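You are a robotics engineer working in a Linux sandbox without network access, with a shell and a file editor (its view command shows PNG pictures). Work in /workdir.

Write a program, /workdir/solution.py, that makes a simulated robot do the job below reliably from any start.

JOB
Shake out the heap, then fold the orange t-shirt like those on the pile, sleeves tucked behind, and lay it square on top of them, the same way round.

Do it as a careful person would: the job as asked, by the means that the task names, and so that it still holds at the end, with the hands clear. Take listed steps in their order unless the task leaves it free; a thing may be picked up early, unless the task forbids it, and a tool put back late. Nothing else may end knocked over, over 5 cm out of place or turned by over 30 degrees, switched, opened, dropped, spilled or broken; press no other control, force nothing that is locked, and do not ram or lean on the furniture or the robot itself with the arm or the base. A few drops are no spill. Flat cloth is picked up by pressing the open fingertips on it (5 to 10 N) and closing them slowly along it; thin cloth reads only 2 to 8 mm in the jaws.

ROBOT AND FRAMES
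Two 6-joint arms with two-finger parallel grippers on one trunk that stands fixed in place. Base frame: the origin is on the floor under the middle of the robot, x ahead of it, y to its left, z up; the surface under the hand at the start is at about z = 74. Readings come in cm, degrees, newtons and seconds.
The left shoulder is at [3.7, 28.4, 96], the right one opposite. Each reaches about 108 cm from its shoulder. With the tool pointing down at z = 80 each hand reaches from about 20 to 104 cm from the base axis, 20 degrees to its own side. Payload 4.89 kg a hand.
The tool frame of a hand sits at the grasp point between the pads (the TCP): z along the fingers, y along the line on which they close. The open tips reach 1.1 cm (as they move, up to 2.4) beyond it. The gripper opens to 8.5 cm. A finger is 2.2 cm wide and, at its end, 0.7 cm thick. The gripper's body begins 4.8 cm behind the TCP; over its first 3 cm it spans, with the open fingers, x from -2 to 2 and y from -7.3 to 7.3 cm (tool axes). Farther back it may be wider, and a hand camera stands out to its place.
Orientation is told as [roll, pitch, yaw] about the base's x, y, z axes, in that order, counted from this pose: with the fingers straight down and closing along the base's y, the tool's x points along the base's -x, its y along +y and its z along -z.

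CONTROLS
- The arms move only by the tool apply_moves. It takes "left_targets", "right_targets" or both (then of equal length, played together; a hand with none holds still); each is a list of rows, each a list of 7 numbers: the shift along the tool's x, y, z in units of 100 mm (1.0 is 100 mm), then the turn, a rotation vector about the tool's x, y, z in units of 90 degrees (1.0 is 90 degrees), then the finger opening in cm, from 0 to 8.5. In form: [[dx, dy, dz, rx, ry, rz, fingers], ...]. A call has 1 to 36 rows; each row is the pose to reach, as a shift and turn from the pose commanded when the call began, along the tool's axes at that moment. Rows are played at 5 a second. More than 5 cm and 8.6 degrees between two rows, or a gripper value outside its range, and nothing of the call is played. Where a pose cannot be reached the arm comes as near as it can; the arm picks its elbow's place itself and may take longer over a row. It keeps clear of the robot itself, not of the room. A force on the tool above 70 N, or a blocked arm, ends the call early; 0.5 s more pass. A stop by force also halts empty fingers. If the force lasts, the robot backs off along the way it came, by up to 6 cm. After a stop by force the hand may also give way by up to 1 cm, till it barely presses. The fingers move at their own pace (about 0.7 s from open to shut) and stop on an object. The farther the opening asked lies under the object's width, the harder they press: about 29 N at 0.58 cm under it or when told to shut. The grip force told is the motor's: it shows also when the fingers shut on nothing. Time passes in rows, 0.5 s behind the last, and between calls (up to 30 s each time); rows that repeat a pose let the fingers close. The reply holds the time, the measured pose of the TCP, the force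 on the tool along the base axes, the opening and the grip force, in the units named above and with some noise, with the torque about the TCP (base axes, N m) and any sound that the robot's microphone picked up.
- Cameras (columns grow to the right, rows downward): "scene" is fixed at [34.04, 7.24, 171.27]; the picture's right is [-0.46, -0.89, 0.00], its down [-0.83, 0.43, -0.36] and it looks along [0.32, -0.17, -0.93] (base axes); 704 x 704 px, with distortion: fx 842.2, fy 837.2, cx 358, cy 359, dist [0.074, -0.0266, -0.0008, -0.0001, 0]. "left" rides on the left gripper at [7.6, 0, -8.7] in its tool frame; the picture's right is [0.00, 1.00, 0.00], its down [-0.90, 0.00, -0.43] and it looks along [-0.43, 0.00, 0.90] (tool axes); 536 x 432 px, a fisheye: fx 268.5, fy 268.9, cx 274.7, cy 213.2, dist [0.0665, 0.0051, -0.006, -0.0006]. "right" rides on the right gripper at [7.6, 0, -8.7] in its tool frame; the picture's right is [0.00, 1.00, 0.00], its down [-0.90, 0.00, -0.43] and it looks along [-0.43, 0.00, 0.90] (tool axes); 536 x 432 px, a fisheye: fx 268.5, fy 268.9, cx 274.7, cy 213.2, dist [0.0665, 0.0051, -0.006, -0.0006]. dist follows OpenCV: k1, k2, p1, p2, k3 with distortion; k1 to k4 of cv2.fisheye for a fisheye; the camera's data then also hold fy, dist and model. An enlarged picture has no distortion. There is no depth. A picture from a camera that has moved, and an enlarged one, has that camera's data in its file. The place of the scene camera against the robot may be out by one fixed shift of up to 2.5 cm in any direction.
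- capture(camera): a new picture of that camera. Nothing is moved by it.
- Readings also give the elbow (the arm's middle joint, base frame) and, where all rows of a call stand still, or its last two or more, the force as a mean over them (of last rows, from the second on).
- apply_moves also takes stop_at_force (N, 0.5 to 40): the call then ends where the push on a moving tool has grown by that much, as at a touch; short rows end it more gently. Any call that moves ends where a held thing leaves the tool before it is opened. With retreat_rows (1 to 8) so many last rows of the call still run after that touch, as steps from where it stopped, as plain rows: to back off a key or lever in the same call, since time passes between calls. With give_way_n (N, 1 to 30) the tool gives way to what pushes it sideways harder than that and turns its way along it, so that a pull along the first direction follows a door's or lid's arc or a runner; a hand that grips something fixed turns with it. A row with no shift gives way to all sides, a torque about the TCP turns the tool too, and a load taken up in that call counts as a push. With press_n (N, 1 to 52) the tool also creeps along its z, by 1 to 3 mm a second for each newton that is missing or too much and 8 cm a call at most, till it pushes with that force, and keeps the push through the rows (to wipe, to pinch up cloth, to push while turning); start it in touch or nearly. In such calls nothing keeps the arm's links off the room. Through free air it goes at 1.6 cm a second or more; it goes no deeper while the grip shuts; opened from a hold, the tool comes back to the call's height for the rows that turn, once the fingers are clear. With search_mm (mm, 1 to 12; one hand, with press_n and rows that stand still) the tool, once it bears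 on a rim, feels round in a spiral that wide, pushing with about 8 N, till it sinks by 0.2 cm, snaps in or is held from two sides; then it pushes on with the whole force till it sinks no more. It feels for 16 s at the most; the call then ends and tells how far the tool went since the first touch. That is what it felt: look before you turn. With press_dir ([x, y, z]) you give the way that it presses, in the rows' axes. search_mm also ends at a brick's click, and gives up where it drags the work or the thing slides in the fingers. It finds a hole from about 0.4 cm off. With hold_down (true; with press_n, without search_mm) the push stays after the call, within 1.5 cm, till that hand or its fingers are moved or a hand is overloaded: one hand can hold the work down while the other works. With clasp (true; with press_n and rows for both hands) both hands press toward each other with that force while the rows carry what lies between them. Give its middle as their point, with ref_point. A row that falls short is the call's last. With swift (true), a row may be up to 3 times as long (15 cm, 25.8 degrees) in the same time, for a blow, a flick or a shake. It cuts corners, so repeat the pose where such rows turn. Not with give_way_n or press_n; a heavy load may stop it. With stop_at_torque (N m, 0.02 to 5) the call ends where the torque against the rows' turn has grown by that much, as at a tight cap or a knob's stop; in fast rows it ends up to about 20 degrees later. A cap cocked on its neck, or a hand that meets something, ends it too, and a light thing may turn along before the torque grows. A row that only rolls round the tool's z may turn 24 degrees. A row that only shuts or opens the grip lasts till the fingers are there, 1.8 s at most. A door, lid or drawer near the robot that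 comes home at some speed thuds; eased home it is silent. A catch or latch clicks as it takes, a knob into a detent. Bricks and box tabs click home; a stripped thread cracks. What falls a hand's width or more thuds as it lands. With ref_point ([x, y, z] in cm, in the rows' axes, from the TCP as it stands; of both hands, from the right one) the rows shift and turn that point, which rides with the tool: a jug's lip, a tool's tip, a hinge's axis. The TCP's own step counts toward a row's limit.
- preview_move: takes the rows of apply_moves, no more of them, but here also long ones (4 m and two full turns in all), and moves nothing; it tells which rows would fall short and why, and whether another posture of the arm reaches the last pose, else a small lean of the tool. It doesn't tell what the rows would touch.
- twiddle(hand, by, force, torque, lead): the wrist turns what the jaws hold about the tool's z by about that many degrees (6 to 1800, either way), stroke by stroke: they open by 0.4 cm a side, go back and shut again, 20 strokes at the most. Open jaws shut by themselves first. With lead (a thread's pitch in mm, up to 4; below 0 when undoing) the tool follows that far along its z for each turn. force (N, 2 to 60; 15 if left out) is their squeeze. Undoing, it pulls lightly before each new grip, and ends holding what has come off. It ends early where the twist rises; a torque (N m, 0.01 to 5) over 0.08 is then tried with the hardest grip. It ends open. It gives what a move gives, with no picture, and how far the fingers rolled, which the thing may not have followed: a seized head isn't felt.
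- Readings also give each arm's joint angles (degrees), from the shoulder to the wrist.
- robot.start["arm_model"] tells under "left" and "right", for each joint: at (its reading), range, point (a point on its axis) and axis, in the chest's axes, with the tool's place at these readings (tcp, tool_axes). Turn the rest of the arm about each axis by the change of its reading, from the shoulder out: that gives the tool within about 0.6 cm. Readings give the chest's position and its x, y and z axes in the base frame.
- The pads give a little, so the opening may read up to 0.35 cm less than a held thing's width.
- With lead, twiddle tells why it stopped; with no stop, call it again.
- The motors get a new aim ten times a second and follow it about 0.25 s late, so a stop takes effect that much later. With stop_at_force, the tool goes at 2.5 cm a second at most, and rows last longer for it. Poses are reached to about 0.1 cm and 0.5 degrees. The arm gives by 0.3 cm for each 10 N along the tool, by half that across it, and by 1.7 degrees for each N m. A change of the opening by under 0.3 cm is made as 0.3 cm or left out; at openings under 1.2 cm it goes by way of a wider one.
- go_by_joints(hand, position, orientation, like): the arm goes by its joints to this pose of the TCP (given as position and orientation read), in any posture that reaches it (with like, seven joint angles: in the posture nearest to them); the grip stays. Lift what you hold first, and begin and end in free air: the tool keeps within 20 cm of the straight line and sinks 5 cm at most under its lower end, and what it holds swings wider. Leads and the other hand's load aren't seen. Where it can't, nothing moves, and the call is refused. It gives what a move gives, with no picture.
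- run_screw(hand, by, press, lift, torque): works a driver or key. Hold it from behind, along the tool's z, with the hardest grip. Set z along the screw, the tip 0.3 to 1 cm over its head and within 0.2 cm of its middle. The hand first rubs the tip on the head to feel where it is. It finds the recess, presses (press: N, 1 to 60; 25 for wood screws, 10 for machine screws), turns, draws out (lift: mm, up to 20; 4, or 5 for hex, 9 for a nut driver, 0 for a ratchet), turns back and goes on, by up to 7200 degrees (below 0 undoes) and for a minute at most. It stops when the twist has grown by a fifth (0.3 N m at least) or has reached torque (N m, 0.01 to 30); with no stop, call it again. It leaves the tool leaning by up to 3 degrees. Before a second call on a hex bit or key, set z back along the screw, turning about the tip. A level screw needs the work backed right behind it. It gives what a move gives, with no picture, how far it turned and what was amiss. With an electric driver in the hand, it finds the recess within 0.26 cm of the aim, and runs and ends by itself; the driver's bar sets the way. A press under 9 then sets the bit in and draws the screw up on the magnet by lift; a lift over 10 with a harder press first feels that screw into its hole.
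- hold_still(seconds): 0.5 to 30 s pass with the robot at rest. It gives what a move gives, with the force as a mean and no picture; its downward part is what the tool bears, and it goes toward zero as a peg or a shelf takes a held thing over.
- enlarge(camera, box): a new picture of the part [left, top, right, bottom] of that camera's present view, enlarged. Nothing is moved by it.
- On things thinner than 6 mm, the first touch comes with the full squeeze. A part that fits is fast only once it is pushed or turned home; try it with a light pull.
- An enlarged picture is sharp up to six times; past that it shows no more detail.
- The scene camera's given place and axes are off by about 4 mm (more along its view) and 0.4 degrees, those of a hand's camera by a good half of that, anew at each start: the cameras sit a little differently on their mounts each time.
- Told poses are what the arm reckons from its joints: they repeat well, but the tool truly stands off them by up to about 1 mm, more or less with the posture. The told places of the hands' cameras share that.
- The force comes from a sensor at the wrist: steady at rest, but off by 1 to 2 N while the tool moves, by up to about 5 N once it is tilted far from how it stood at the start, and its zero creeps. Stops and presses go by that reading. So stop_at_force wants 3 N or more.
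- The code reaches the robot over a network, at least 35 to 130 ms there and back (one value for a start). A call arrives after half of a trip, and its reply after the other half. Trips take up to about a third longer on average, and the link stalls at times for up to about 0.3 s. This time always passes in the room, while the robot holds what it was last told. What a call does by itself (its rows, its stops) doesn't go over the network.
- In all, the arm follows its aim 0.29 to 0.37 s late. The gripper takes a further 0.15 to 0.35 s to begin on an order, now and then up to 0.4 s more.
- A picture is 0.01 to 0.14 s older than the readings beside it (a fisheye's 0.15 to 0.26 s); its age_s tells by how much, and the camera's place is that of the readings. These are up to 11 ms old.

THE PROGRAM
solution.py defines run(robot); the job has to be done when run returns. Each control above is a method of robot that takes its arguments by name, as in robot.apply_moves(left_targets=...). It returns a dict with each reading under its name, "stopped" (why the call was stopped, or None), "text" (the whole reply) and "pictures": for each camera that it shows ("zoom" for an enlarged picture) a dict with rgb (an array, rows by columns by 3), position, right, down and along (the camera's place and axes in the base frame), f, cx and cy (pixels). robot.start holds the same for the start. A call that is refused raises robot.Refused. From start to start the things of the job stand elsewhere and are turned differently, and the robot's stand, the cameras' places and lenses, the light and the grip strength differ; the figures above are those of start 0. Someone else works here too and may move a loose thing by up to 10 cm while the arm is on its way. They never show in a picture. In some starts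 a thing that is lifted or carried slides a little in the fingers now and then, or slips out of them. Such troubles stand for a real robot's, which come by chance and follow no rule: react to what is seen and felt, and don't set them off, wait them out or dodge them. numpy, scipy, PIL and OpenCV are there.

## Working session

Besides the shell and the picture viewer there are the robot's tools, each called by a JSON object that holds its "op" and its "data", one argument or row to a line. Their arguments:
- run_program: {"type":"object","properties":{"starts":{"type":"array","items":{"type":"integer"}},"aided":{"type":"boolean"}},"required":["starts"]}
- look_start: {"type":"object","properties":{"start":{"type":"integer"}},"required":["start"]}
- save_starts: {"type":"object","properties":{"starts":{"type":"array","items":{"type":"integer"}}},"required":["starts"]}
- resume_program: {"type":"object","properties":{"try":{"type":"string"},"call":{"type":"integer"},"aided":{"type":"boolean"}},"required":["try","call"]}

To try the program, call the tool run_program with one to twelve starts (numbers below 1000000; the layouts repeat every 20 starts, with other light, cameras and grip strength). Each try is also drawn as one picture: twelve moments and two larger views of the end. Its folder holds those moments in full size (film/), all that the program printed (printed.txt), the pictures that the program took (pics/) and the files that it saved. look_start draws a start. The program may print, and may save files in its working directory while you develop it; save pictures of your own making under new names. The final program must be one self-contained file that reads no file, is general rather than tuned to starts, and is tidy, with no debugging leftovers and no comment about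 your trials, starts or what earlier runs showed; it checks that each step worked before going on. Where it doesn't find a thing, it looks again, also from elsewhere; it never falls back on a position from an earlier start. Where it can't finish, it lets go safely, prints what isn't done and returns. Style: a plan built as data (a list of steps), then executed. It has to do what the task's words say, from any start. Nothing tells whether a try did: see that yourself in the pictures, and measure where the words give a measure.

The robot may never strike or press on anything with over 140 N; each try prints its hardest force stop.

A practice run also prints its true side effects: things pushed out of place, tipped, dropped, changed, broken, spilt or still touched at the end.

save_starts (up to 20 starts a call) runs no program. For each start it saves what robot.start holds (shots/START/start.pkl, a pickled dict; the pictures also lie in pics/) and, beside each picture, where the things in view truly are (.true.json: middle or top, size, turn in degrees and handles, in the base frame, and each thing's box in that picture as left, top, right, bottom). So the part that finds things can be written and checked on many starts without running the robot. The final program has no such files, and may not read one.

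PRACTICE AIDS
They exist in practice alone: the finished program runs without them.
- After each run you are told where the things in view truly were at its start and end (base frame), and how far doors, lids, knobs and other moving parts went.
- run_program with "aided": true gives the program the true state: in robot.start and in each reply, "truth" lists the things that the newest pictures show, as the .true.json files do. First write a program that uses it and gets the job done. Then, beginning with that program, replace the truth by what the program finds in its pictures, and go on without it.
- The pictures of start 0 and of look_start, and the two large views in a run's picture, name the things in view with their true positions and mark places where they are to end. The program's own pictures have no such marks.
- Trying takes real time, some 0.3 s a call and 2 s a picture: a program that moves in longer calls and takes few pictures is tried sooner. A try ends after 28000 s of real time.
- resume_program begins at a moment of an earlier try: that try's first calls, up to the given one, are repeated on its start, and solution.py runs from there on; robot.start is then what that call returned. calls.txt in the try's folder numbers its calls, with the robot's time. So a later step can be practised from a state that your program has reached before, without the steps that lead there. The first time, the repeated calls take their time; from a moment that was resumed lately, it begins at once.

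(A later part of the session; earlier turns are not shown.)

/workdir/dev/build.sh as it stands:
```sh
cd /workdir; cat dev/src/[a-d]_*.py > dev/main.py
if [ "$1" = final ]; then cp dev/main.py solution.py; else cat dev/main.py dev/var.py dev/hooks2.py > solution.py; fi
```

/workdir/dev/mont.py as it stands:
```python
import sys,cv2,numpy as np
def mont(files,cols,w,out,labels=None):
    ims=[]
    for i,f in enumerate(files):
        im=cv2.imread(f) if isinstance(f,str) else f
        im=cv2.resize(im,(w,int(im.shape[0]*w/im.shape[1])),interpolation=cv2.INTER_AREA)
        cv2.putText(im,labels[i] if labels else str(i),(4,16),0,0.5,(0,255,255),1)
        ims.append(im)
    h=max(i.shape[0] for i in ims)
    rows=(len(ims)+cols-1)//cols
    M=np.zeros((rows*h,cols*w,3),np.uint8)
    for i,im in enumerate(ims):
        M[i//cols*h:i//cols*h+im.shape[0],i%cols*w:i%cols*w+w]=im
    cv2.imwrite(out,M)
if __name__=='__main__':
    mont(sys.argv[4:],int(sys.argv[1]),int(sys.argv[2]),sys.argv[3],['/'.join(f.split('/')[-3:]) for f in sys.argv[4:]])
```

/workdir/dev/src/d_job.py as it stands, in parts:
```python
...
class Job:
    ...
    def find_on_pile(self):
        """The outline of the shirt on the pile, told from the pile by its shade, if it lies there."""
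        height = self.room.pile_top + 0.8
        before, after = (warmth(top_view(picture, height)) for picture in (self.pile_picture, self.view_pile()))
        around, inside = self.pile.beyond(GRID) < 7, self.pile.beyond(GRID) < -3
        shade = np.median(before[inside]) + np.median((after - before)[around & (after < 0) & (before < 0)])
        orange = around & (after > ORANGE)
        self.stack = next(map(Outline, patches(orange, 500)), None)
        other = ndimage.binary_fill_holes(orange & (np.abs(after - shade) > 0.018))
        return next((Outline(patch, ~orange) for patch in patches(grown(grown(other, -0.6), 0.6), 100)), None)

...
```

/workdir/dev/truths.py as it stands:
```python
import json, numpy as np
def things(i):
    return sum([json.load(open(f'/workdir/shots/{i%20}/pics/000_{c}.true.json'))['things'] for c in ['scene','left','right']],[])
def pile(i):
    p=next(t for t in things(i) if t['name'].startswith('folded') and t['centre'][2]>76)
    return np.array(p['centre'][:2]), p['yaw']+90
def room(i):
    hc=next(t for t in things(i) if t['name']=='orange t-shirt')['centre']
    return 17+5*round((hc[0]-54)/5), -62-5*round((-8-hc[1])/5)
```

```bash
cd /workdir; sed -n 290,540p dev/src/d_job.py; cat dev/var.py; cat dev/hooks2.py; cat /tmp/w/chk.py; cat dev/x5.py
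```

```text
        """Open one hand and take it up and to its own side."""
        arms = self.arms
        pose = arms.pose(hand).moved(opening=max(arms.grip[hand], 4.5))
        if arms.grip[hand] < pose.opening:
            arms.play({hand: [pose] * 3})
        clear = at(pose.tip[:2] + 4 * unit(arms.base[hand] - pose.tip)[:2], np.clip(pose.tip[2], 100, 135))
        arms.move({hand: [Pose(clear, pose.axes, pose.opening), arms.reach(hand, (50, 30 * SIDE[hand], 130))]})

    def recover(self):
        """After a setback: lay the shirt down and free both hands, whatever stands in the way of one of them."""
        for action, *arguments in [(self.put_down,)] + [(self.withdraw, h) for h in HANDS * 2]:
            try:
                action(*arguments)
            except Setback as trouble:
                print(f"While letting go: {trouble}")

    # ------------------------------------------------------------ the steps

    def survey(self):
        room = self.room
        pictures = next((pictures for pictures in self.overviews() if self.note_pile(pictures["right"])), None)
        if not pictures:
            raise Setback("no pile of folded shirts is to be seen")
        views = [top_view(pictures[h], TABLE_TOP) for h in HANDS]
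        room.near, room.far = table_edges(views)
        starts = [GRID[thing][:, 1].min() for thing in patches(things_on_table(views[0], room), 4)]
        room.left = min([y for y in starts if y > room.right + 55] + [room.right + 90])
        self.clutter = grown(is_orange(views[0]) & (GRID[..., 1] >= room.left), 1.5)
        self.feel_pile_top()
        self.measure_pile()

    def shake_out(self):
        shirt = self.find_shirt(0.8)
        if shirt:
            spot = shirt.corner(shirt.farthest_from(shirt.middle), 2.5 + 2 * (self.setbacks % 3))
            hand, height = "left" if spot[0][1] > 0 else "right", TABLE_TOP + 0.8
        else:
            shirt = self.find_on_pile()
            if not shirt:
                raise Setback("the shirt is neither on the table nor on the pile")
            spot = shirt.corner(self.pile.point(7, 9), 0)[0], self.pile.heading + 90
            hand, height = "right", self.room.pile_top + 1.8
        self.pinch({hand: spot}, 6, height=height)
        end = self.shake_by_one_end(hand)
        self.look()
        spot = self.shirt.corner(self.shirt.farthest_from(end))
        hand = "left" if spot[0][1] > 0 else "right"
        self.pinch({hand: spot})
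        self.shake_by_one_end(hand)
        self.look()
        if norm(np.ptp(self.shirt.points, axis=0)) < 50:
            raise Setback("the shirt still lies in a heap")

    def open_up(self):
        first = self.shirt.farthest_from(self.shirt.middle)
        pair = [first, self.shirt.farthest_from(first)]
        for _ in range(4):
            self.spread([self.shirt.corner(point) for point in sorted(pair, key=bearing, reverse=True)], 22)
            shirt = self.shirt
            if shirt.hem():
                return
            apex = shirt.outermost(toward(0))
            nearer, farther = sorted((shirt.outermost(toward(a)) for a in (115, -115)), key=lambda p: norm(p - apex))
            straight_edge = shirt.gap(np.linspace(apex, nearer, 30)).max() < 3 and norm(apex - nearer) > 30
            pair = [apex, nearer if straight_edge else farther]
        raise Setback("the hem does not come free")

    def lay_flat(self):
        for _ in range(5):
            shirt = self.shirt
            guess = Frame(np.array([shirt.points[:, 0].max() - 1.5, shirt.middle[1]]), 0)
            self.neck, gap = shirt.fit([COLLAR, SHOULDER, [(HALF_BODY, -30), (HALF_BODY, -50)]], guess)
            flat = gap < 0.8 and shirt.gap(self.neck.point(np.array([-18, 0, 18]), np.full(3, -56))).max() < 0
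            if flat and shirt.shows_print(self.neck, 3):
                return
            hem = shirt.hem()
            if not hem or flat and shirt.shows_print(self.neck):
                break
            corners = sorted((hem.point(side * (HALF_BODY + 2), -2) for side in (1, -1)), key=bearing, reverse=True)
            turns_over = toward(hem.heading) @ toward(bearing(corners[0] - corners[1]) - 90) < 0
            spots = [shirt.corner(corner) for corner in corners]
            if flat or turns_over and shirt.shows_print(hem):
                self.turn_round(spots)
            else:
                self.spread(spots, 10)
        raise Setback("the shirt does not lie flat and face up")

    def find_folds(self, thickness):
        """Look at the shirt once its lower half is behind. Returns how far the fold lies below the neck."""
        self.look(thickness)
        shirt = self.shirt
        top = shirt.points[:, 0].max()
        guess = Frame(np.array([top - 1.5, self.neck.origin[1]]), 0)
        neck, gap = min((shirt.fit([COLLAR], Frame(guess.point(across, 0), 0)) for across in (-4, 0, 4)),
                        key=lambda fit: fit[1])
        depth = -np.median(shirt.extents(neck, 1, np.arange(-10, 11))[:, 0])
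        self.neck, _ = shirt.fit([COLLAR, [(0, -depth), (12, -depth)]], neck)
        if abs(depth - self.pile.length) > 6 or not shirt.shows_print(neck, 4):
            raise Setback("the fold came undone")
        self.insist(gap < 0.8, "the collar does not lie flat")
        return depth

    def fold_lower_half(self):
        arms, neck = self.arms, self.neck
        depth, y = self.pile.length + HEM_FOLD_EXTRA, self.lane(31)
        self.pinch({h: (neck.point(20 * SIDE[h], -depth), neck.heading) for h in HANDS}, 3.5, 0)
        ends = {h: at((37, y + 20.2 * SIDE[h]), TABLE_TOP + 1.5) for h in HANDS}
        hang = {h: ends[h] + (depth + 8, 0, depth + 1.5) for h in HANDS}
        arms.move({h: [arms.pose(h).moved((0, 0, 10)), arms.reach(h, hang[h], arms.yaw[h] - neck.heading)]
                   for h in HANDS}, settle=2)
        ways = {h: arms.line(h, hang[h], ends[h], 4) for h in HANDS}
        self.let_go(ways, {h: way[-1].moved((-4, 0, 0)) for h, way in ways.items()}, 3.5)
        self.neck = Frame(np.array([35 + depth, y]), 0)
        self.fold_depth = self.find_folds(1.2)
        self.insist(abs(self.fold_depth - depth) < TOLERANCE, "the fold is not at the pile's length")

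    def tuck(self, hand, holds, start, end, surface, travel, height):
        """Fold the side of this hand behind, with its sleeve, while the shirt's frame goes from start to end."""
        side = SIDE[hand]
        leans = {hand: -20 * side, OTHER[hand]: 0}

        def stations(frame, shares):
            return [self.station(holds, frame.shifted(-side * inward * travel, inward), surface + 2 + up * (height - 2),
                                 leans, most_lag=24) for inward, up in shares]

        self.take_hold(holds, start, surface + 0.8)
        self.arms.move(as_ways(stations(start, [(0.3, 0.34), (0.65, 0.67), (1, 1)])), 4, settle=2)
        last, swept = self.landing(holds, end, surface + 2, leans)
        self.let_go(as_ways(stations(end, [(1, 0.88), (0.65, 0.56), (0.3, 0.25)]) + [last]), swept, 3.5)

    def right_edge(self):
        """How far the shirt reaches to the right of its midline, from the fold up to the shoulder."""
        return -self.shirt.extents(self.neck, 0, np.arange(3 - self.fold_depth, -5))[:, 0]

    def check_right_edge(self):
        self.insist(np.abs(self.right_edge() - self.pile.width / 2).max() < TOLERANCE, "the right side is not straight")

    def tuck_right_side(self):
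        half = self.pile.width / 2
        holds = {"left": Hold(4.6 - half, -8.7, -90, 6.8), "right": Hold(3.2 - half, 3.3 - self.fold_depth, -90, 5.5)}
        self.tuck("right", holds, self.neck, self.neck.shifted(-1, 0), TABLE_TOP, 22, 26)
        self.fold_depth = self.find_folds(1.6)
        self.check_right_edge()

    def slide_onto_pile(self):
        """Carry the folded side over the pile, as far as the left hand reaches; the open side trails."""
        self.measure_pile()
        top, leans = self.room.pile_top, dict.fromkeys(HANDS, -24)
        edge = self.right_edge()
        holds = {"left": Hold(6.3 - edge[:4].mean(), 5.2 - self.fold_depth, 180, 6.2),
                 "right": Hold(4.3 - edge[-4:].mean(), -6.5, -90, 5.5, 1.8)}
        for short in range(12):
            goal = self.place_on_pile().shifted(short - SLIDE_PAST, 0)
            last, swept = self.landing(holds, goal, top + 1.9, leans)
            if not last["left"].strain and not swept["left"].strain:
                break
        self.take_hold(holds, self.neck, TABLE_TOP + 1.2)
        start = self.neck.shifted(-3, 0)
        distance = norm(goal.origin - start.origin)
        stations = [self.station(holds, start, TABLE_TOP + 4)]
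        stations += [self.station(holds, goal.toward(start, min(rest / distance, 0.8)), top + 7.5, leans, most_lag=8)
                     for rest in (27, 18, 9)]
        self.let_go(as_ways(stations + [last]), swept, 3.2)

    def draw_into_place(self):
        """With the right hand alone, draw the folded side on until it lies along the pile's edge."""
        top, leans = self.room.pile_top, {"right": -24}
        goal = self.place_on_pile().shifted(-SLIDE_PAST, 0)
        self.offset = self.look_on_pile()
        for _ in range(2):
            if self.offset[0] < 0.2:
                break
            holds = {"right": Hold(4.3 - np.median(self.right_edge()), -1 - self.fold_depth / 2, -90, 5.5, 1.8)}
            self.take_hold(holds, self.neck, top + 1.2)
            last, swept = self.landing(holds, goal, top + 1.9, leans)
            self.let_go(as_ways([self.station(holds, self.neck, top + 1.9), last]), swept, 1.5)
            self.offset = self.look_on_pile()
        if norm(self.offset) > 5:
            raise Setback("the shirt has not come to lie over the pile")
        self.check_right_edge()

    def tuck_left_side(self):
        half, depth, top = self.pile.width / 2, self.fold_depth, self.room.pile_top
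        across, up = self.offset
        start = self.place_on_pile().shifted(min(across, -1.2), up)
        holds = {"left": Hold(half - 2.7, 3.3 - depth, 90, 5.5), "right": Hold(half - 3.6, -8.7, 90, 6.8)}
        corner = self.station(holds, start, top + 0.8)["left"]
        if corner.strain or abs(corner.axes[2, 1]) > 0.04:
            holds["left"] = Hold(half - 2.4, 5.5 - depth, 150, 6)
        self.tuck("left", holds, start, start.shifted(0.3 - min(across, 0), -up / 2), top, 18.5, 21)

    def check_stack(self):
        self.look_on_pile()
        shirt, pile = self.shirt, self.pile
        box, stack = shirt.box(), self.stack.box()
        bare = grown(self.stack.mask & ~shirt.mask, -TOLERANCE / 2).any()
        over = max(stack.width - pile.width, stack.length - pile.length) > TOLERANCE
        self.insist(not bare and not over, "it does not lie square on the pile")
        self.insist(max(abs(box.width - pile.width), abs(box.length - pile.length)) < TOLERANCE, "it has not the pile's size")
        self.insist(box.beyond(shirt.points).max() < STICKING_OUT, "something sticks out")


@dataclass
class Step:
    name: str
    action: Callable
    arguments: tuple = ()


PLAN = [
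    Step("find the table and the pile", Job.survey),
    Step("shake out the heap", Job.shake_out),
    Step("open the shirt until its hem is free", Job.open_up),
    Step("lay it flat and face up", Job.lay_flat),
    Step("fold the lower half behind", Job.fold_lower_half),
    Step("tuck the right side and sleeve behind", Job.tuck_right_side),
    Step("bring the folded side over the pile", Job.slide_onto_pile),
    Step("draw it to the pile's edge", Job.draw_into_place),
    Step("tuck the left side and sleeve behind and lay the shirt down", Job.tuck_left_side),
    Step("see that it lies square on the pile", Job.check_stack),
]
RESTART_STEP = 1
MOST_SETBACKS = 12
LAST_ROUND_AFTER_S = 1500


def run(robot):
    job, index = Job(robot), 0
    while index < len(PLAN):
        step = PLAN[index]
        try:
            step.action(job, *step.arguments)
            index += 1
        except Setback as setback:
            print(f"Could not {step.name}: {setback}")
            job.setbacks += 1
            job.recover()
            if job.last_round or job.setbacks > MOST_SETBACKS:
                print("Not done: " + "; ".join(step.name for step in PLAN[index:]))
                return
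            job.last_round = job.arms.state["clock"] > LAST_ROUND_AFTER_S
            index = min(index, RESTART_STEP)
    print("The shirt lies folded on the pile.")

STRICT = False
LAST_ROUND_AFTER_S = 200
def configure(robot): pass


import time as _time, pickle as _pickle
class _Spy:
    def __init__(self, robot):
        self._r = robot; self.start = robot.start; self.Refused = robot.Refused; self.n = 0; self.clock = robot.start['clock']; self.truth = robot.start.get('truth'); self.pics = {}; self.k = 0; self.step = ''
    def shirt(self):
        return next((t for t in (self.truth or []) if t['name'] == 'orange t-shirt'), None)
    def __getattr__(self, name):
        f = getattr(self._r, name)
        def call(**kw):
            t = _time.time(); r = f(**kw); self.n += 1
            if r.get('truth') and any(t['name'] == 'orange t-shirt' for t in r['truth']): self.truth = r['truth']
            self.pics.update(r.get('pictures') or {})
            if name == 'apply_moves':
                hs = [h for h in ('left', 'right') if h + '_targets' in kw]
                print('   #%d rows %d t %.1f +%.1f real %.0f' % (self.n, len(kw[hs[0] + '_targets']), r['clock'], r['clock'] - self.clock, _time.time() - t),
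                      *['%s %s %s o%.2f F%s' % (h[0].upper(), np.round(r[h + '_position'], 1).tolist(), np.round(r[h + '_orientation']).astype(int).tolist(), r[h + '_opening'], r[h + '_wrist_force']) for h in hs],
                      {k: v for k, v in kw.items() if 'targets' not in k} or '', (r['stopped'] or '')[:90],
                      *[l for l in r['text'].split('\n') if not l.startswith(('left_', 'right_', 'chest', 'clock', 'left joints', 'right joints', 'stopped', 'stops so'))])
            self.clock = r.get('clock', self.clock)
            return r
        return call
def _dump(job, kind, o):
    s = job.robot; s.k += 1
    _pickle.dump(dict(pics=dict(s.pics), truth=s.truth, room=dict(job.room.__dict__), call=s.n, pile=dict(job.pile.__dict__), neck=job.neck and dict(job.neck.__dict__), depth=job.fold_depth, pile_top=job.room.pile_top, before=job.pile_picture if kind == 'final' else None), open('look%02d_%s.pkl' % (s.k, kind), 'wb'))
    t = s.shirt()
    print('LOOK', s.k, kind, 'call', s.n, 'area', o and o.area, t and (t['own_corners'], t['neck'], t['lies_open'], t['top_z']))
def _wrap(name, after=None, before=None):
    f = getattr(Job, name)
    def g(self, *a, **k):
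        if before: before(self, *a)
        r = f(self, *a, **k)
        if after: after(self, r)
        return r
    setattr(Job, name, g)
_wrap('find_shirt', lambda j, o: _dump(j, j.robot.step, o))
_wrap('find_on_pile', lambda j, o: _dump(j, 'final', o))
_wrap('measure_pile', lambda j, o: print('PILE', j.pile.middle.round(2), j.pile, j.room))
def _neck(j, r):
    b, u = j.shirt.box(), j.stack.box(); d = cv2.distanceTransform((j.stack.mask & ~j.shirt.mask).astype(np.uint8), cv2.DIST_L2, 5).max() * CELL * 2
    print('ONPILE mid', r.round(1), 'turn %.1f' % (j.neck.heading - j.pile.heading), 'edge', j.right_edge()[::5].round(1), 'box %.1f x %.1f' % (b.width, b.length), 'stack %.1f x %.1f' % (u.width, u.length), 'bare %.1f out %.1f' % (d, b.beyond(j.shirt.points).max()))
_wrap('look_on_pile', _neck)
_wrap('find_folds', lambda j, d: print('FOLDS depth %.1f' % d, j.neck.origin.round(1), round(j.neck.heading, 1), 'edges', j.shirt.extents(j.neck, 0, np.arange(2 - d, -4, 4)).T.round(1).tolist()))
_wrap('turn_round', None, lambda j, *a: print('TURN ROUND'))
def _insist(self, neat, complaint):
    if not neat:
        print('FLAW', complaint)
        if STRICT and not self.last_round: raise Setback(complaint)
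Job.insist = _insist
def _named(step):
    f = step.action
    def g(job, *a):
        job.robot.step = f.__name__.replace('_', '') + ''.join(a); print('STEP', step.name, 'call', job.robot.n, 't', job.robot.clock)
        return f(job, *a)
    step.action = g
for _s in PLAN: _named(_s)
_run = run
def run(robot):
    try:
        spy = _Spy(robot); configure(spy); _run(spy)
    finally:
        print('.' * 10 + '\n' + (' ' * 199 + '\n') * 14)
import sys,glob,pickle,re; sys.path[:0]=['/workdir/dev','/tmp/w']
from main import *
from mont import mont
import fin
ims=[];labs=[]
for d in sorted(sum([glob.glob(f'/workdir/runs/{a}_*') for a in sys.argv[1].split(',')],[]),key=lambda f:int(f.split('start')[1])):
    fs=sorted(glob.glob(d+'/look*final.pkl'))
    if not fs: continue
    f=fs[-int(sys.argv[2])]
    D=pickle.load(open(f,'rb')); j=Job.__new__(Job); j.room=Room(**D['room']); j.pile=Box(**D['pile']); j.pile_picture=D['before']; j.view_pile=lambda:D['pics']['zoom']
    j.shirt=j.find_on_pile()
    b, u = j.shirt.box(), j.stack.box(); dd = cv2.distanceTransform((j.stack.mask & ~j.shirt.mask).astype(np.uint8), cv2.DIST_L2, 5).max() * CELL * 2
    print(d[-11:],'box %.1f x %.1f' % (b.width, b.length),'head %.1f'%(b.heading-j.pile.heading), 'stack %.1f x %.1f' % (u.width, u.length), 'bare %.1f out %.1f' % (dd, b.beyond(j.shirt.points).max()),'fill %.2f'%(j.shirt.area/b.width/b.length),'ink',area(j.shirt.ink))
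    im,P=fin.view(D['pics']['zoom'],Frame(j.pile.middle,j.pile.heading),j.room.pile_top+.8)
    for c in cv2.findContours(j.shirt.mask.astype(np.uint8),cv2.RETR_EXTERNAL,cv2.CHAIN_APPROX_NONE)[0]: cv2.polylines(im,[P(GRID[c[:,0,1],c[:,0,0]])],True,(0,255,255),1)
    cv2.polylines(im,[P(b.corners)],True,(0,255,0),1); ims.append(im); labs.append(d[-11:])
    j.view_pile=lambda:D['before']; assert j.find_on_pile() is None
mont(ims,6,330,'/tmp/w/a.png',labs)
STRICT = False
def configure(robot): pass
def resumed(job):
    restore(job)
    job.neck = Frame(np.array([70, job.lane(31)]), 0)
    job.fold_depth = job.find_folds(1.2)
    job.feel_pile_top()
    job.last_round = True
PLAN[:5] = [Step('resume', resumed)]
```

```bash
cd /workdir; python3 - <<'E'
p='dev/src/d_job.py'; s=open(p).read()
s=s.replace("""        other = ndimage.binary_fill_holes(orange & (np.abs(after - shade) > 0.018))
""","""        other = orange & (np.abs(after - shade) > 0.018)
""")
open(p,'w').write(s)
E
sh dev/build.sh; python3 /tmp/w/chk.py 024 1
```

```text
024_start40 box 26.7 x 35.3 head -2.2 stack 26.9 x 35.4 bare 1.5 out 0.8 fill 0.95 ink 68.625
024_start42 box 27.6 x 36.3 head -2.2 stack 27.7 x 36.2 bare 1.0 out 1.0 fill 0.94 ink 63.8125
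024_start43 box 26.1 x 36.3 head 3.3 stack 27.7 x 36.3 bare 2.5 out 0.2 fill 0.97 ink 73.8125
024_start44 box 27.1 x 36.4 head -0.1 stack 27.3 x 36.3 bare 1.0 out 0.3 fill 0.94 ink 60.4375
024_start45 box 29.3 x 36.8 head 4.4 stack 29.3 x 37.0 bare 1.8 out 0.4 fill 0.93 ink 52.8125
024_start47 box 29.3 x 36.4 head -1.0 stack 29.2 x 36.0 bare 2.0 out 0.9 fill 0.91 ink 50.4375
024_start49 box 26.9 x 37.5 head 0.3 stack 27.7 x 37.4 bare 1.5 out 0.9 fill 0.97 ink 57.5
024_start52 box 28.4 x 37.1 head 3.4 stack 28.4 x 37.3 bare 1.0 out 0.4 fill 0.95 ink 67.4375
024_start53 box 27.2 x 36.3 head 0.6 stack 28.2 x 36.4 bare 1.5 out 1.6 fill 0.96 ink 56.25
024_start54 box 28.0 x 36.0 head 2.7 stack 28.1 x 35.7 bare 1.5 out 0.4 fill 0.94 ink 74.0
024_start56 box 24.5 x 37.6 head -4.4 stack 27.7 x 35.8 bare 6.3 out 1.1 fill 0.90 ink 53.0
024_start59 box 22.9 x 39.0 head -14.5 stack 31.0 x 37.8 bare 10.5 out 2.4 fill 0.90 ink 55.0
```

View /tmp/w/a.png

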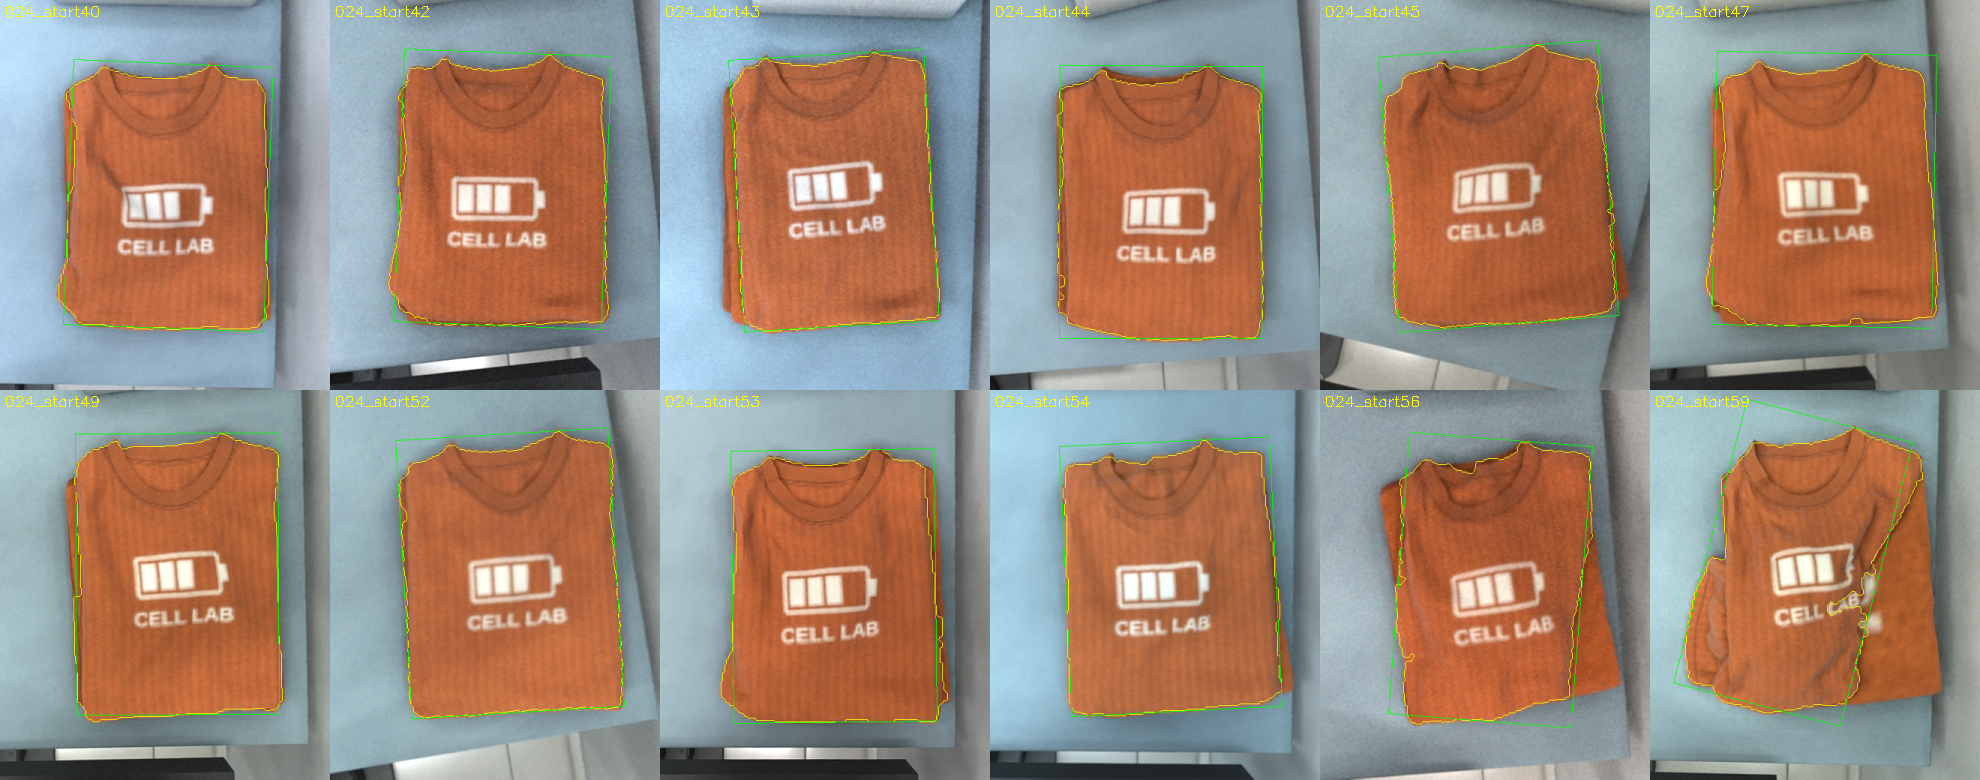

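```bash
cd /workdir; python3 /tmp/w/chk.py 024 2 | cut -c1-120; sh dev/build.sh; python3 -m py_compile solution.py; cat /tmp/w/sum.sh; cat /tmp/w/last.sh; cat /tmp/w/pm.py
```

```text
024_start40 box 34.7 x 35.3 head 0.4 stack 34.7 x 35.6 bare 0.5 out 0.3 fill 0.94 ink 70.0
024_start42 box 35.8 x 36.1 head 2.7 stack 35.8 x 36.5 bare 1.5 out 0.4 fill 0.92 ink 61.75
024_start43 box 34.7 x 36.3 head 4.5 stack 34.7 x 36.3 bare 0.5 out 1.0 fill 0.94 ink 71.8125
024_start44 box 35.3 x 36.0 head 1.1 stack 35.3 x 36.3 bare 1.0 out 0.5 fill 0.92 ink 61.0625
024_start45 box 36.1 x 36.6 head 1.8 stack 36.3 x 36.7 bare 1.0 out 0.7 fill 0.90 ink 54.75
024_start47 box 36.7 x 36.0 head 5.3 stack 36.7 x 36.2 bare 0.5 out 1.1 fill 0.92 ink 51.4375
024_start49 box 35.2 x 36.9 head 1.0 stack 35.2 x 37.2 bare 0.5 out 1.2 fill 0.94 ink 54.375
024_start52 box 36.2 x 37.1 head 3.0 stack 36.2 x 37.1 bare 0.5 out 0.7 fill 0.92 ink 64.875
024_start53 box 35.8 x 36.4 head 3.8 stack 35.8 x 36.4 bare 0.5 out 1.4 fill 0.92 ink 53.4375
024_start54 box 35.4 x 35.9 head 0.5 stack 35.4 x 36.2 bare 0.5 out 0.2 fill 0.93 ink 72.875
024_start56 box 32.9 x 36.7 head -7.4 stack 34.8 x 35.4 bare 4.5 out 1.9 fill 0.91 ink 49.375
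024_start59 box 29.2 x 41.5 head -12.9 stack 34.2 x 38.3 bare 7.1 out 3.2 fill 0.87 ink 52.1875
cd /workdir; for d in $(ls -d runs/$1_* | sort -t t -k3 -n); do echo "== $(basename $d) $(grep -E '^LOOK|TURN' $d/printed.txt | awk '{ if ($1=="LOOK") printf "%s:%d ", substr($3,1,2), $7; else printf "[T] " }' | cut -c1-230)"; grep -E "${2:-VARIANT|ONPILE|FLAW|Could|While|Error|Not done}" $d/printed.txt | cut -c1-200; done
cd /workdir; python3 /tmp/w/fin.py ${4:-6} ${5:-330} ${3:-/tmp/w/a.png} $(for d in $(ls -d runs/$1_* | sort -t t -k3 -n); do ls $d/look*.pkl | tail -${2:-1} | head -1; done)
import sys,glob,pickle,re; sys.path.insert(0,'/workdir/dev')
from main import *
import truths
for d in sorted(glob.glob(f'/workdir/runs/{sys.argv[1]}_*'),key=lambda f:int(f.split('start')[1])):
    s=int(d.split('start')[1]); c,h=truths.pile(s); now=fr=Frame(c,h); out=[s]
    for f in sorted(glob.glob(d+'/look*final.pkl'))[-2:]:
        D=pickle.load(open(f,'rb'))
        for t in D['truth']:
            if t['name'].startswith('folded') and t['centre'][2]>76: out+=['| pile',fr.local(np.array(t['centre'][:2])).round(1).tolist(),t['yaw']+90-h]; now=Frame(np.array(t['centre'][:2]),t['yaw']+90)
    t=next(t for t in D['truth'] if t['name']=='orange t-shirt'); b=Box(**D['pile'])
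    print(*out,'| meas',fr.local(b.middle).round(1),round(b.heading-h,1),round(b.width,1),round(b.length,1),round(D['pile_top'],1),'| shirt',now.local(np.array(t['centre'][:2])).round(1),'neck',now.local(np.array(t['neck'][:2])).round(1),'top',t['top_z'])
print(t)
```

{"op": "run_program", "data": {
  "starts": [79,64,76,69],
  "aided": true
}}

```text
start 79: the program ran to its end; ended at 550 s after 300 calls; force stops 0; side effects: none; picture: runs/025_start79/film.png
truly, at the start (base frame, cm): orange t-shirt middle [53.2, -21.7, 78.4], its own corners (two of the hem, then the upper outer ends) [[43.8, -22.5, 74.4], [54.3, -19.9, 74.2], [45.2, -34.3, 75.2], [46.3, -15.8, 74.1]], the middle of its top edge [64.1, -24.9, 74.5], 12% lying open; folded orange t-shirt middle [43.8, -59.8, 76.9], turned -88.0 degrees; folded orange t-shirt middle [45.4, -59.2, 74.9], turned -90.0 degrees; white shirt tub middle [83.6, -57.9, 78.2], turned -94.0 degrees
truly, at the end (base frame, cm): orange t-shirt middle [41.6, -51.1, 77.6], its own corners (two of the hem, then the upper outer ends) [[54.8, -34.5, 74.4], [54.4, -56.7, 78.7], [49.2, -47.4, 78.0], [48.8, -32.5, 76.5]], the middle of its top edge [59.8, -53.0, 78.1], 36% lying open

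start 64: the program ran to its end; ended at 527 s after 220 calls; force stops 0; side effects: none; picture: runs/025_start64/film.png
truly, at the start (base frame, cm): orange t-shirt middle [64.8, -23.8, 79.4], its own corners (two of the hem, then the upper outer ends) [[73.0, -27.7, 74.2], [70.5, -25.9, 74.2], [73.6, -18.9, 76.6], [72.5, -19.7, 74.1]], the middle of its top edge [61.8, -22.8, 82.7], 10% lying open; folded orange t-shirt middle [51.7, -54.5, 76.9], turned -93.0 degrees; folded orange t-shirt middle [53.4, -54.7, 74.9], turned -96.0 degrees
truly, at the end (base frame, cm): orange t-shirt middle [49.4, -55.8, 79.3], its own corners (two of the hem, then the upper outer ends) [[60.5, -56.8, 78.1], [61.3, -60.3, 78.6], [53.0, -59.4, 80.1], [56.5, -54.6, 78.5]], the middle of its top edge [68.0, -57.3, 78.1], 28% lying open

start 76: the program ran to its end; ended at 646 s after 319 calls; force stops 1, the hardest at 70 N; side effects: none; picture: runs/025_start76/film.png
truly, at the start (base frame, cm): orange t-shirt middle [53.3, -24.2, 79.4], its own corners (two of the hem, then the upper outer ends) [[45.0, -20.2, 74.2], [47.5, -22.0, 74.2], [44.4, -29.0, 76.6], [45.5, -28.3, 74.1]], the middle of its top edge [56.2, -25.1, 82.7], 10% lying open; folded orange t-shirt middle [44.2, -58.3, 76.9], turned -94.0 degrees; folded orange t-shirt middle [45.8, -58.4, 74.9], turned -96.0 degrees
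truly, at the end (base frame, cm): orange t-shirt middle [42.0, -52.1, 77.8], its own corners (two of the hem, then the upper outer ends) [[55.5, -32.6, 74.3], [52.5, -63.1, 78.4], [48.6, -49.8, 78.0], [50.9, -32.3, 74.3]], the middle of its top edge [60.2, -57.7, 78.1], 38% lying open; folded orange t-shirt middle [44.1, -58.6, 76.9], turned -93.0 degrees; folded orange t-shirt middle [45.7, -58.6, 74.9], turned -96.0 degrees; white shirt tub middle [83.9, -58.0, 78.2], turned -90.0 degrees

start 69: the program ran to its end; ended at 296 s after 127 calls; force stops 0; side effects: none; picture: runs/025_start69/film.png
truly, at the start (base frame, cm): orange t-shirt middle [54.8, -13.8, 79.4], its own corners (two of the hem, then the upper outer ends) [[63.0, -17.8, 74.2], [60.5, -16.0, 74.2], [63.6, -9.0, 76.6], [62.5, -9.7, 74.1]], the middle of its top edge [51.8, -12.8, 82.7], 10% lying open; folded orange t-shirt middle [41.1, -46.8, 76.9], turned -90.0 degrees; folded orange t-shirt middle [42.8, -46.4, 74.9], turned -93.0 degrees; white shirt tub middle [80.8, -49.4, 78.2], turned -82.0 degrees
truly, at the end (base frame, cm): orange t-shirt middle [39.9, -47.7, 79.4], its own corners (two of the hem, then the upper outer ends) [[50.1, -45.9, 78.9], [47.8, -54.1, 78.5], [47.8, -41.9, 78.0], [47.6, -48.9, 79.0]], the middle of its top edge [58.1, -46.9, 78.6], 29% lying open
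```

```bash
cd /workdir; sh /tmp/w/sum.sh 025; python3 /tmp/w/fin.py 5 390 /tmp/w/a.png $(ls runs/025_*/look*final.pkl)
```

```text
== 025_start64 sh:392 sh:915 sh:985 op:2059 op:2500 op:2613 la:2844 [T] la:1320 la:1946 la:1799 sh:1797 sh:888 sh:906 op:2543 la:2968 fo:1719 tu:1357 fi:1176 fi:956 
Could not lay it flat and face up: the shirt does not lie flat and face up
ONPILE mid [-0.6 -1.2] turn -0.7 edge [13.7 14.2 13.8 13.3 13.1 12.9] box 34.8 x 36.4 stack 34.7 x 36.7 bare 0.5 out 0.5
ONPILE mid [-0.8 -0.3] turn -0.2 edge [14.8 14.6 14.2 13.8 13.4 13.2] box 27.5 x 36.6 stack 27.5 x 36.8 bare 1.5 out 0.5
== 025_start69 sh:367 sh:829 sh:939 op:1927 la:2788 [T] la:1282 la:2866 fo:1699 tu:1292 fi:1216 fi:981 
ONPILE mid [-1.3 -0.1] turn 0.0 edge [13.9 14.  13.9 13.3 13.4 13.8] box 35.7 x 36.7 stack 35.7 x 36.9 bare 0.5 out 1.0
ONPILE mid [-0.7  0. ] turn 0.4 edge [14.4 14.6 14.5 13.9 14.1 14.2] box 28.2 x 36.7 stack 28.2 x 36.7 bare 1.0 out 0.8
== 025_start76 sh:384 sh:1029 sh:1053 op:2453 op:2551 la:2879 [T] sh:2889 sh:1093 sh:1166 op:2037 op:2558 sh:2545 sh:873 sh:1026 op:2599 la:2968 [T] la:1483 la:2937 fo:1777 tu:1367 
Could not lay it flat and face up: stopped in row 8 (left hand): the force on the tool passed its limit at 70 N (the readings are from after the stop); the commanded pose is now the measured one
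Could not lay it flat and face up: stopped in row 6 (left hand): the held thing left the tool; the commanded pose is now the measured one
Could not draw it to the pile's edge: the arms cannot follow their way
While letting go: the arms cannot follow their way
While letting go: the arms cannot follow their way
While letting go: the arms cannot follow their way
While letting go: the arms cannot follow their way
Not done: draw it to the pile's edge; tuck the left side and sleeve behind and lay the shirt down; see that it lies square on the pile
== 025_start79 sh:403 sh:909 sh:1114 op:2318 sh:2315 sh:874 sh:999 op:2330 sh:2330 sh:873 sh:1038 op:2304 op:2641 la:2910 fo:1640 tu:1267 
Could not open the shirt until its hem is free: the arms cannot follow their way
While letting go: the arms cannot follow their way
While letting go: the arms cannot follow their way
Could not open the shirt until its hem is free: the arms cannot follow their way
While letting go: the arms cannot follow their way
While letting go: the arms cannot follow their way
Could not draw it to the pile's edge: the arms cannot follow their way
While letting go: the arms cannot follow their way
Not done: draw it to the pile's edge; tuck the left side and sleeve behind and lay the shirt down; see that it lies square on the pile
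```

View /tmp/w/a.png

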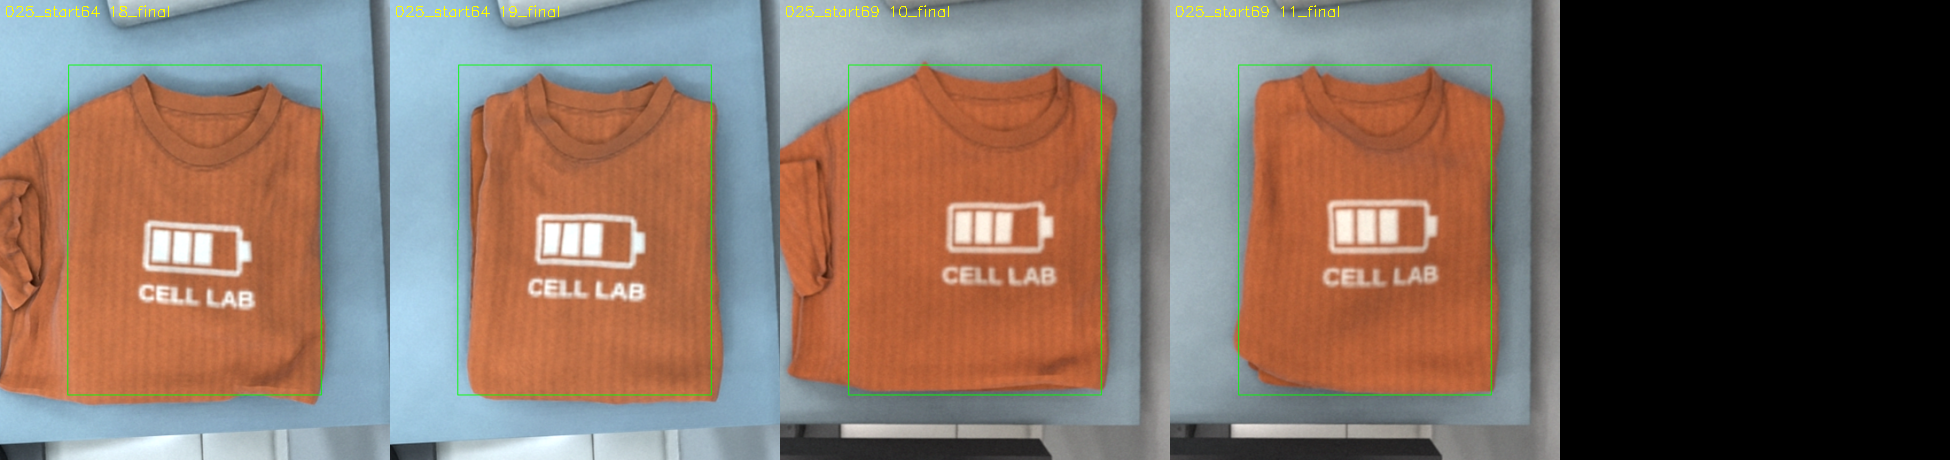

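```bash
cd /workdir; grep -n -E "STEP|Could|While" runs/025_start76/printed.txt | cut -c1-120 | tail -12; n=$(grep -n "STEP bring" runs/025_start76/printed.txt | cut -d: -f1); sed -n "$((n+4)),$((n+16))p" runs/025_start76/printed.txt | cut -c1-520
```

```text
126:STEP shake out the heap call 142 t 333.5
147:STEP open the shirt until its hem is free call 168 t 394.3
158:STEP lay it flat and face up call 180 t 423.3
188:STEP fold the lower half behind call 214 t 507.4
198:STEP tuck the right side and sleeve behind call 224 t 529.4
208:STEP bring the folded side over the pile call 234 t 554.1
221:STEP draw it to the pile's edge call 249 t 581.7
236:Could not draw it to the pile's edge: the arms cannot follow their way
251:While letting go: the arms cannot follow their way
266:While letting go: the arms cannot follow their way
281:While letting go: the arms cannot follow their way
296:While letting go: the arms cannot follow their way
   #241 rows 17 t 564.8 +5.6 real 3 L [41.5, -8.3, 84.0] [0, 0, -89] o6.40 F[0.4, 0.9, -1.4] R [64.3, -11.0, 84.2] [0, 0, 0] o5.40 F[0.1, 0.5, -0.1]  
   #242 rows 4 t 566.9 +2.1 real 8 L [38.3, -8.6, 77.1] [0, 0, -89] o6.10 F[1.1, 0.6, 2.3] R [64.2, -13.7, 77.1] [0, 0, 0] o5.40 F[-0.4, -0.6, 0.7]  
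   #243 rows 8 t 569.9 +3.0 real 23 L [41.4, -8.7, 77.5] [0, 0, -90] o0.70 F[-1.4, 2.4, 8.7] R [64.3, -10.9, 77.2] [1, 0, 1] o0.70 F[-1.2, 0.1, 6.8] {'press_n': 7} 
   #244 rows 21 t 576.0 +6.1 real 52 L [30.8, -61.7, 81.7] [15, -46, -101] o0.48 F[0.6, 2.7, 2.2] R [53.4, -66.8, 81.8] [-24, -2, -4] o0.67 F[1.7, 0.3, 0.4]  
   #245 rows 8 t 578.1 +2.1 real 17 L [27.6, -58.8, 86.5] [0, -48, -94] o4.29 F[-0.2, 0.4, -2.6] R [53.4, -67.0, 88.9] [-24, -2, -4] o4.29 F[0.6, -0.8, -1.0]   left hand out of reach, approached as far as the arm can: row 7 (row 7: the arm would meet the other arm; short by 1.4 cm and 0.0 degrees)
   #246 rows 2 t 579.0 +0.9 real 2 L [27.6, -58.6, 87.0] [0, -48, -94] o4.29 F[-0.4, 0.0, -1.9] R [53.4, -66.4, 90.5] [-24, -2, -4] o4.29 F[1.0, -1.2, -0.4]   left hand out of reach, approached as far as the arm can: row 1 (row 1: the arm would meet the other arm; short by 1.9 cm and 0.0 degrees)
   #247 rows 2 t 579.9 +0.9 real 1 L [27.7, -58.4, 87.3] [0, -48, -94] o4.29 F[-0.9, 0.4, -1.8] R [53.4, -66.2, 91.5] [-24, -2, -4] o4.29 F[0.8, -0.7, -0.6]   left hand out of reach, approached as far as the arm can: row 1 (row 1: the arm would meet the other arm; short by 2.0 cm and 0.0 degrees)
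   #248 rows 2 t 580.8 +0.9 real 1 L [27.6, -58.3, 87.5] [0, -48, -94] o4.29 F[-0.4, 0.2, -1.8] R [53.4, -66.1, 91.9] [-24, -2, -4] o4.29 F[1.0, -0.6, -0.5]   left hand out of reach, approached as far as the arm can: row 1 (row 1: the arm would meet the other arm; short by 1.8 cm and 0.0 degrees)
   #249 rows 1 t 581.7 +0.9 real 1 L [27.6, -58.2, 87.6] [0, -48, -94] o4.29 F[-0.4, 0.5, -2.0] R [53.4, -65.9, 92.4] [-24, -2, -4] o4.29 F[1.3, -1.2, -0.5]   left hand out of reach, approached as far as the arm can: row 1 (row 1: the arm would meet the other arm; short by 3.8 cm and 0.0 degrees)
STEP draw it to the pile's edge call 249 t 581.7
   #250 rows 23 t 583.3 +1.6 real 1 L [27.7, -58.1, 87.7] [0, -48, -94] o4.55 F[-0.2, 0.6, -2.1] R [53.1, -65.2, 94.6] [-22, -1, -4] o4.55 F[1.3, -1.3, -0.3]   left hand out of reach, approached as far as the arm can: row 1 (row 1: the arm would meet the other arm; short by 4.4 cm and 5.0 degrees)
   #251 rows 23 t 584.2 +0.9 real 1 L [27.7, -58.0, 87.8] [-1, -48, -94] o4.55 F[-1.2, 0.0, -2.4] R [53.1, -64.8, 95.6] [-22, -1, -4] o4.55 F[1.2, -0.9, -0.9]   left hand out of reach, approached as far as the arm can: row 1 (row 1: the arm would meet the other arm; short by 4.3 cm and 5.0 degrees)
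   #252 rows 23 t 585.1 +0.9 real 1 L [27.7, -57.9, 87.9] [-1, -48, -94] o4.55 F[-0.9, 0.1, -1.9] R [53.0, -64.6, 96.2] [-22, -1, -4] o4.55 F[1.0, -1.2, -0.6]   left hand out of reach, approached as far as the arm can: row 1 (row 1: the arm would meet the other arm; short by 4.3 cm and 5.0 degrees)
```

```bash
cd /workdir; n=$(grep -n "Could not open" runs/025_start79/printed.txt | head -1| cut -d: -f1); sed -n "$((n-19)),$((n-10))p" runs/025_start79/printed.txt | cut -c1-520; echo ....; n=$(grep -n "STEP bring" runs/025_start79/printed.txt | cut -d: -f1); sed -n "$((n+4)),$((n+13))p" runs/025_start79/printed.txt | cut -c1-520
```

```text
   #44 rows 8 t 102.1 +2.3 real 9 L [86.1, 38.0, 146.1] [-15, -50, 15] o0.40 F[4.4, -2.4, 2.0] R [85.9, -37.7, 146.2] [-4, -52, 9] o0.26 F[1.0, -0.5, -0.9] {'swift': True} 
   #45 rows 21 t 107.0 +4.9 real 22 L [25.6, 37.8, 77.6] [4, 28, 9] o0.36 F[-1.8, -1.7, -1.6] R [25.9, -37.4, 77.4] [4, 28, 8] o0.26 F[-0.3, 1.5, 0.7]  
   #46 rows 7 t 109.1 +2.1 real 7 L [28.8, 37.8, 87.9] [4, 27, 9] o4.29 F[-2.6, 0.1, -2.5] R [28.8, -37.6, 87.9] [3, 28, 8] o4.29 F[-0.6, 1.1, 0.4]  
   #47 rows 16 t 113.0 +3.9 real 2 L [41.9, 18.0, 144.0] [0, -8, 0] o8.51 F[0.7, 0.7, 0.2] R [42.0, -18.0, 144.0] [0, -8, 0] o8.51 F[-0.1, -0.3, 0.2]  
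LOOK 4 openup call 50 area 2318.375 ([[24.5, 39.1, 76.5], [49.1, 6.8, 74.2], [20.2, -36.6, 74.1], [66.6, 10.5, 74.2]], [51.8, -23.2, 74.2], 0.67, 76.8)
   #51 rows 19 t 117.6 +4.6 real 2 L [64.4, 7.7, 87.3] [0, 0, -93] o5.02 F[-0.1, -0.1, 0.4] R [21.0, -36.8, 88.9] [-10, 27, -39] o5.05 F[-0.4, 0.8, 0.2]   right hand out of reach, approached as far as the arm can: row 17 (row 17: the arm would meet the robot's body; short by 2.1 cm and 8.0 degrees)
   #52 rows 3 t 118.5 +0.9 real 1 L [64.5, 7.6, 86.3] [0, 0, -93] o5.02 F[-0.6, 0.3, 0.2] R [21.0, -36.8, 88.9] [-10, 27, -39] o5.05 F[-0.7, 0.6, 0.0]   right hand out of reach, approached as far as the arm can: row 1 (row 1: the arm would meet the robot's body; short by 2.0 cm and 8.0 degrees)
   #53 rows 3 t 119.4 +0.9 real 0 L [64.4, 7.7, 85.9] [0, 0, -93] o5.02 F[-0.9, 0.5, 0.4] R [21.0, -36.8, 88.9] [-10, 27, -39] o5.05 F[-0.5, 0.5, 0.1]   right hand out of reach, approached as far as the arm can: row 1 (row 1: the arm would meet the robot's body; short by 2.0 cm and 8.0 degrees)
   #54 rows 3 t 120.3 +0.9 real 0 L [64.5, 7.7, 85.7] [0, 0, -94] o5.02 F[-0.3, -0.5, 0.3] R [21.0, -36.8, 88.9] [-10, 27, -39] o5.05 F[-0.6, 0.5, 0.0]   right hand out of reach, approached as far as the arm can: row 1 (row 1: the arm would meet the robot's body; short by 2.0 cm and 8.0 degrees)
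   #55 rows 3 t 121.2 +0.9 real 0 L [64.6, 7.5, 85.5] [0, 0, -93] o5.02 F[-0.4, 0.9, 0.4] R [21.0, -36.8, 88.9] [-10, 27, -39] o5.05 F[-0.5, 0.3, 0.3]   right hand out of reach, approached as far as the arm can: row 1 (row 1: the arm would meet the robot's body; short by 2.0 cm and 8.0 degrees)
....
   #265 rows 17 t 503.5 +4.9 real 21 L [40.8, -7.6, 84.0] [0, 0, -88] o6.40 F[-1.4, 0.8, -0.2] R [64.4, -9.4, 84.2] [0, 0, 2] o5.45 F[-0.2, 1.3, 0.3]  
   #266 rows 4 t 505.0 +1.5 real 6 L [38.0, -7.5, 77.1] [0, 0, -88] o6.40 F[0.0, 1.0, 1.7] R [64.3, -12.2, 77.2] [0, 0, 2] o5.45 F[-0.8, 0.9, 0.2]  
   #267 rows 8 t 507.3 +2.3 real 43 L [41.1, -7.5, 77.5] [0, 0, -88] o0.73 F[-2.5, 1.9, 7.1] R [64.3, -9.4, 77.1] [0, 0, 2] o0.56 F[-1.3, -1.2, 6.5] {'press_n': 7} 
   #268 rows 21 t 512.6 +5.3 real 38 L [30.9, -61.2, 82.1] [3, -48, -90] o0.69 F[-0.4, -2.0, -1.0] R [54.0, -64.2, 81.9] [-24, 1, 2] o0.56 F[-0.9, 1.5, 0.9]  
   #269 rows 7 t 514.9 +2.3 real 14 L [27.7, -58.1, 88.7] [-6, -44, -86] o4.29 F[-1.1, -2.6, -2.8] R [54.1, -63.3, 92.5] [-24, 0, 1] o4.36 F[-1.6, 1.2, 0.5]   left hand out of reach, approached as far as the arm can: row 7 (row 7: the arm would meet the other arm; short by 2.9 cm and 0.0 degrees)
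STEP draw it to the pile's edge call 269 t 514.9
   #270 rows 22 t 516.4 +1.5 real 1 L [28.0, -56.3, 89.8] [-7, -43, -84] o4.59 F[-1.8, -3.0, -2.7] R [53.8, -62.7, 94.7] [-23, 1, 1] o4.65 F[-0.9, 0.5, 0.6]   left hand out of reach, approached as far as the arm can: row 1 (row 1: the arm would meet the other arm; short by 2.7 cm and 3.0 degrees)
   #271 rows 22 t 517.2 +0.8 real 0 L [28.2, -55.8, 90.0] [-7, -43, -83] o4.59 F[-1.3, -3.1, -2.5] R [53.6, -62.4, 95.9] [-22, 1, 1] o4.65 F[-1.5, 0.4, -0.3]   left hand out of reach, approached as far as the arm can: row 1 (row 1: the arm would meet the other arm; short by 3.1 cm and 3.0 degrees)
   #272 rows 22 t 518.1 +0.9 real 0 L [28.2, -55.3, 90.5] [-8, -42, -82] o4.59 F[-1.0, -2.3, -1.9] R [53.6, -62.3, 96.4] [-22, 1, 1] o4.65 F[-0.4, 1.2, -0.1]   left hand out of reach, approached as far as the arm can: row 1 (row 1: the arm would meet the other arm; short by 2.9 cm and 3.0 degrees)
   #273 rows 22 t 519.0 +0.9 real 0 L [28.3, -55.1, 90.6] [-8, -42, -82] o4.59 F[-1.0, -2.5, -2.5] R [53.5, -62.2, 96.8] [-22, 1, 1] o4.65 F[-1.4, 0.6, 0.1]   left hand out of reach, approached as far as the arm can: row 1 (row 1: the arm would meet the other arm; short by 2.8 cm and 3.0 degrees)
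```

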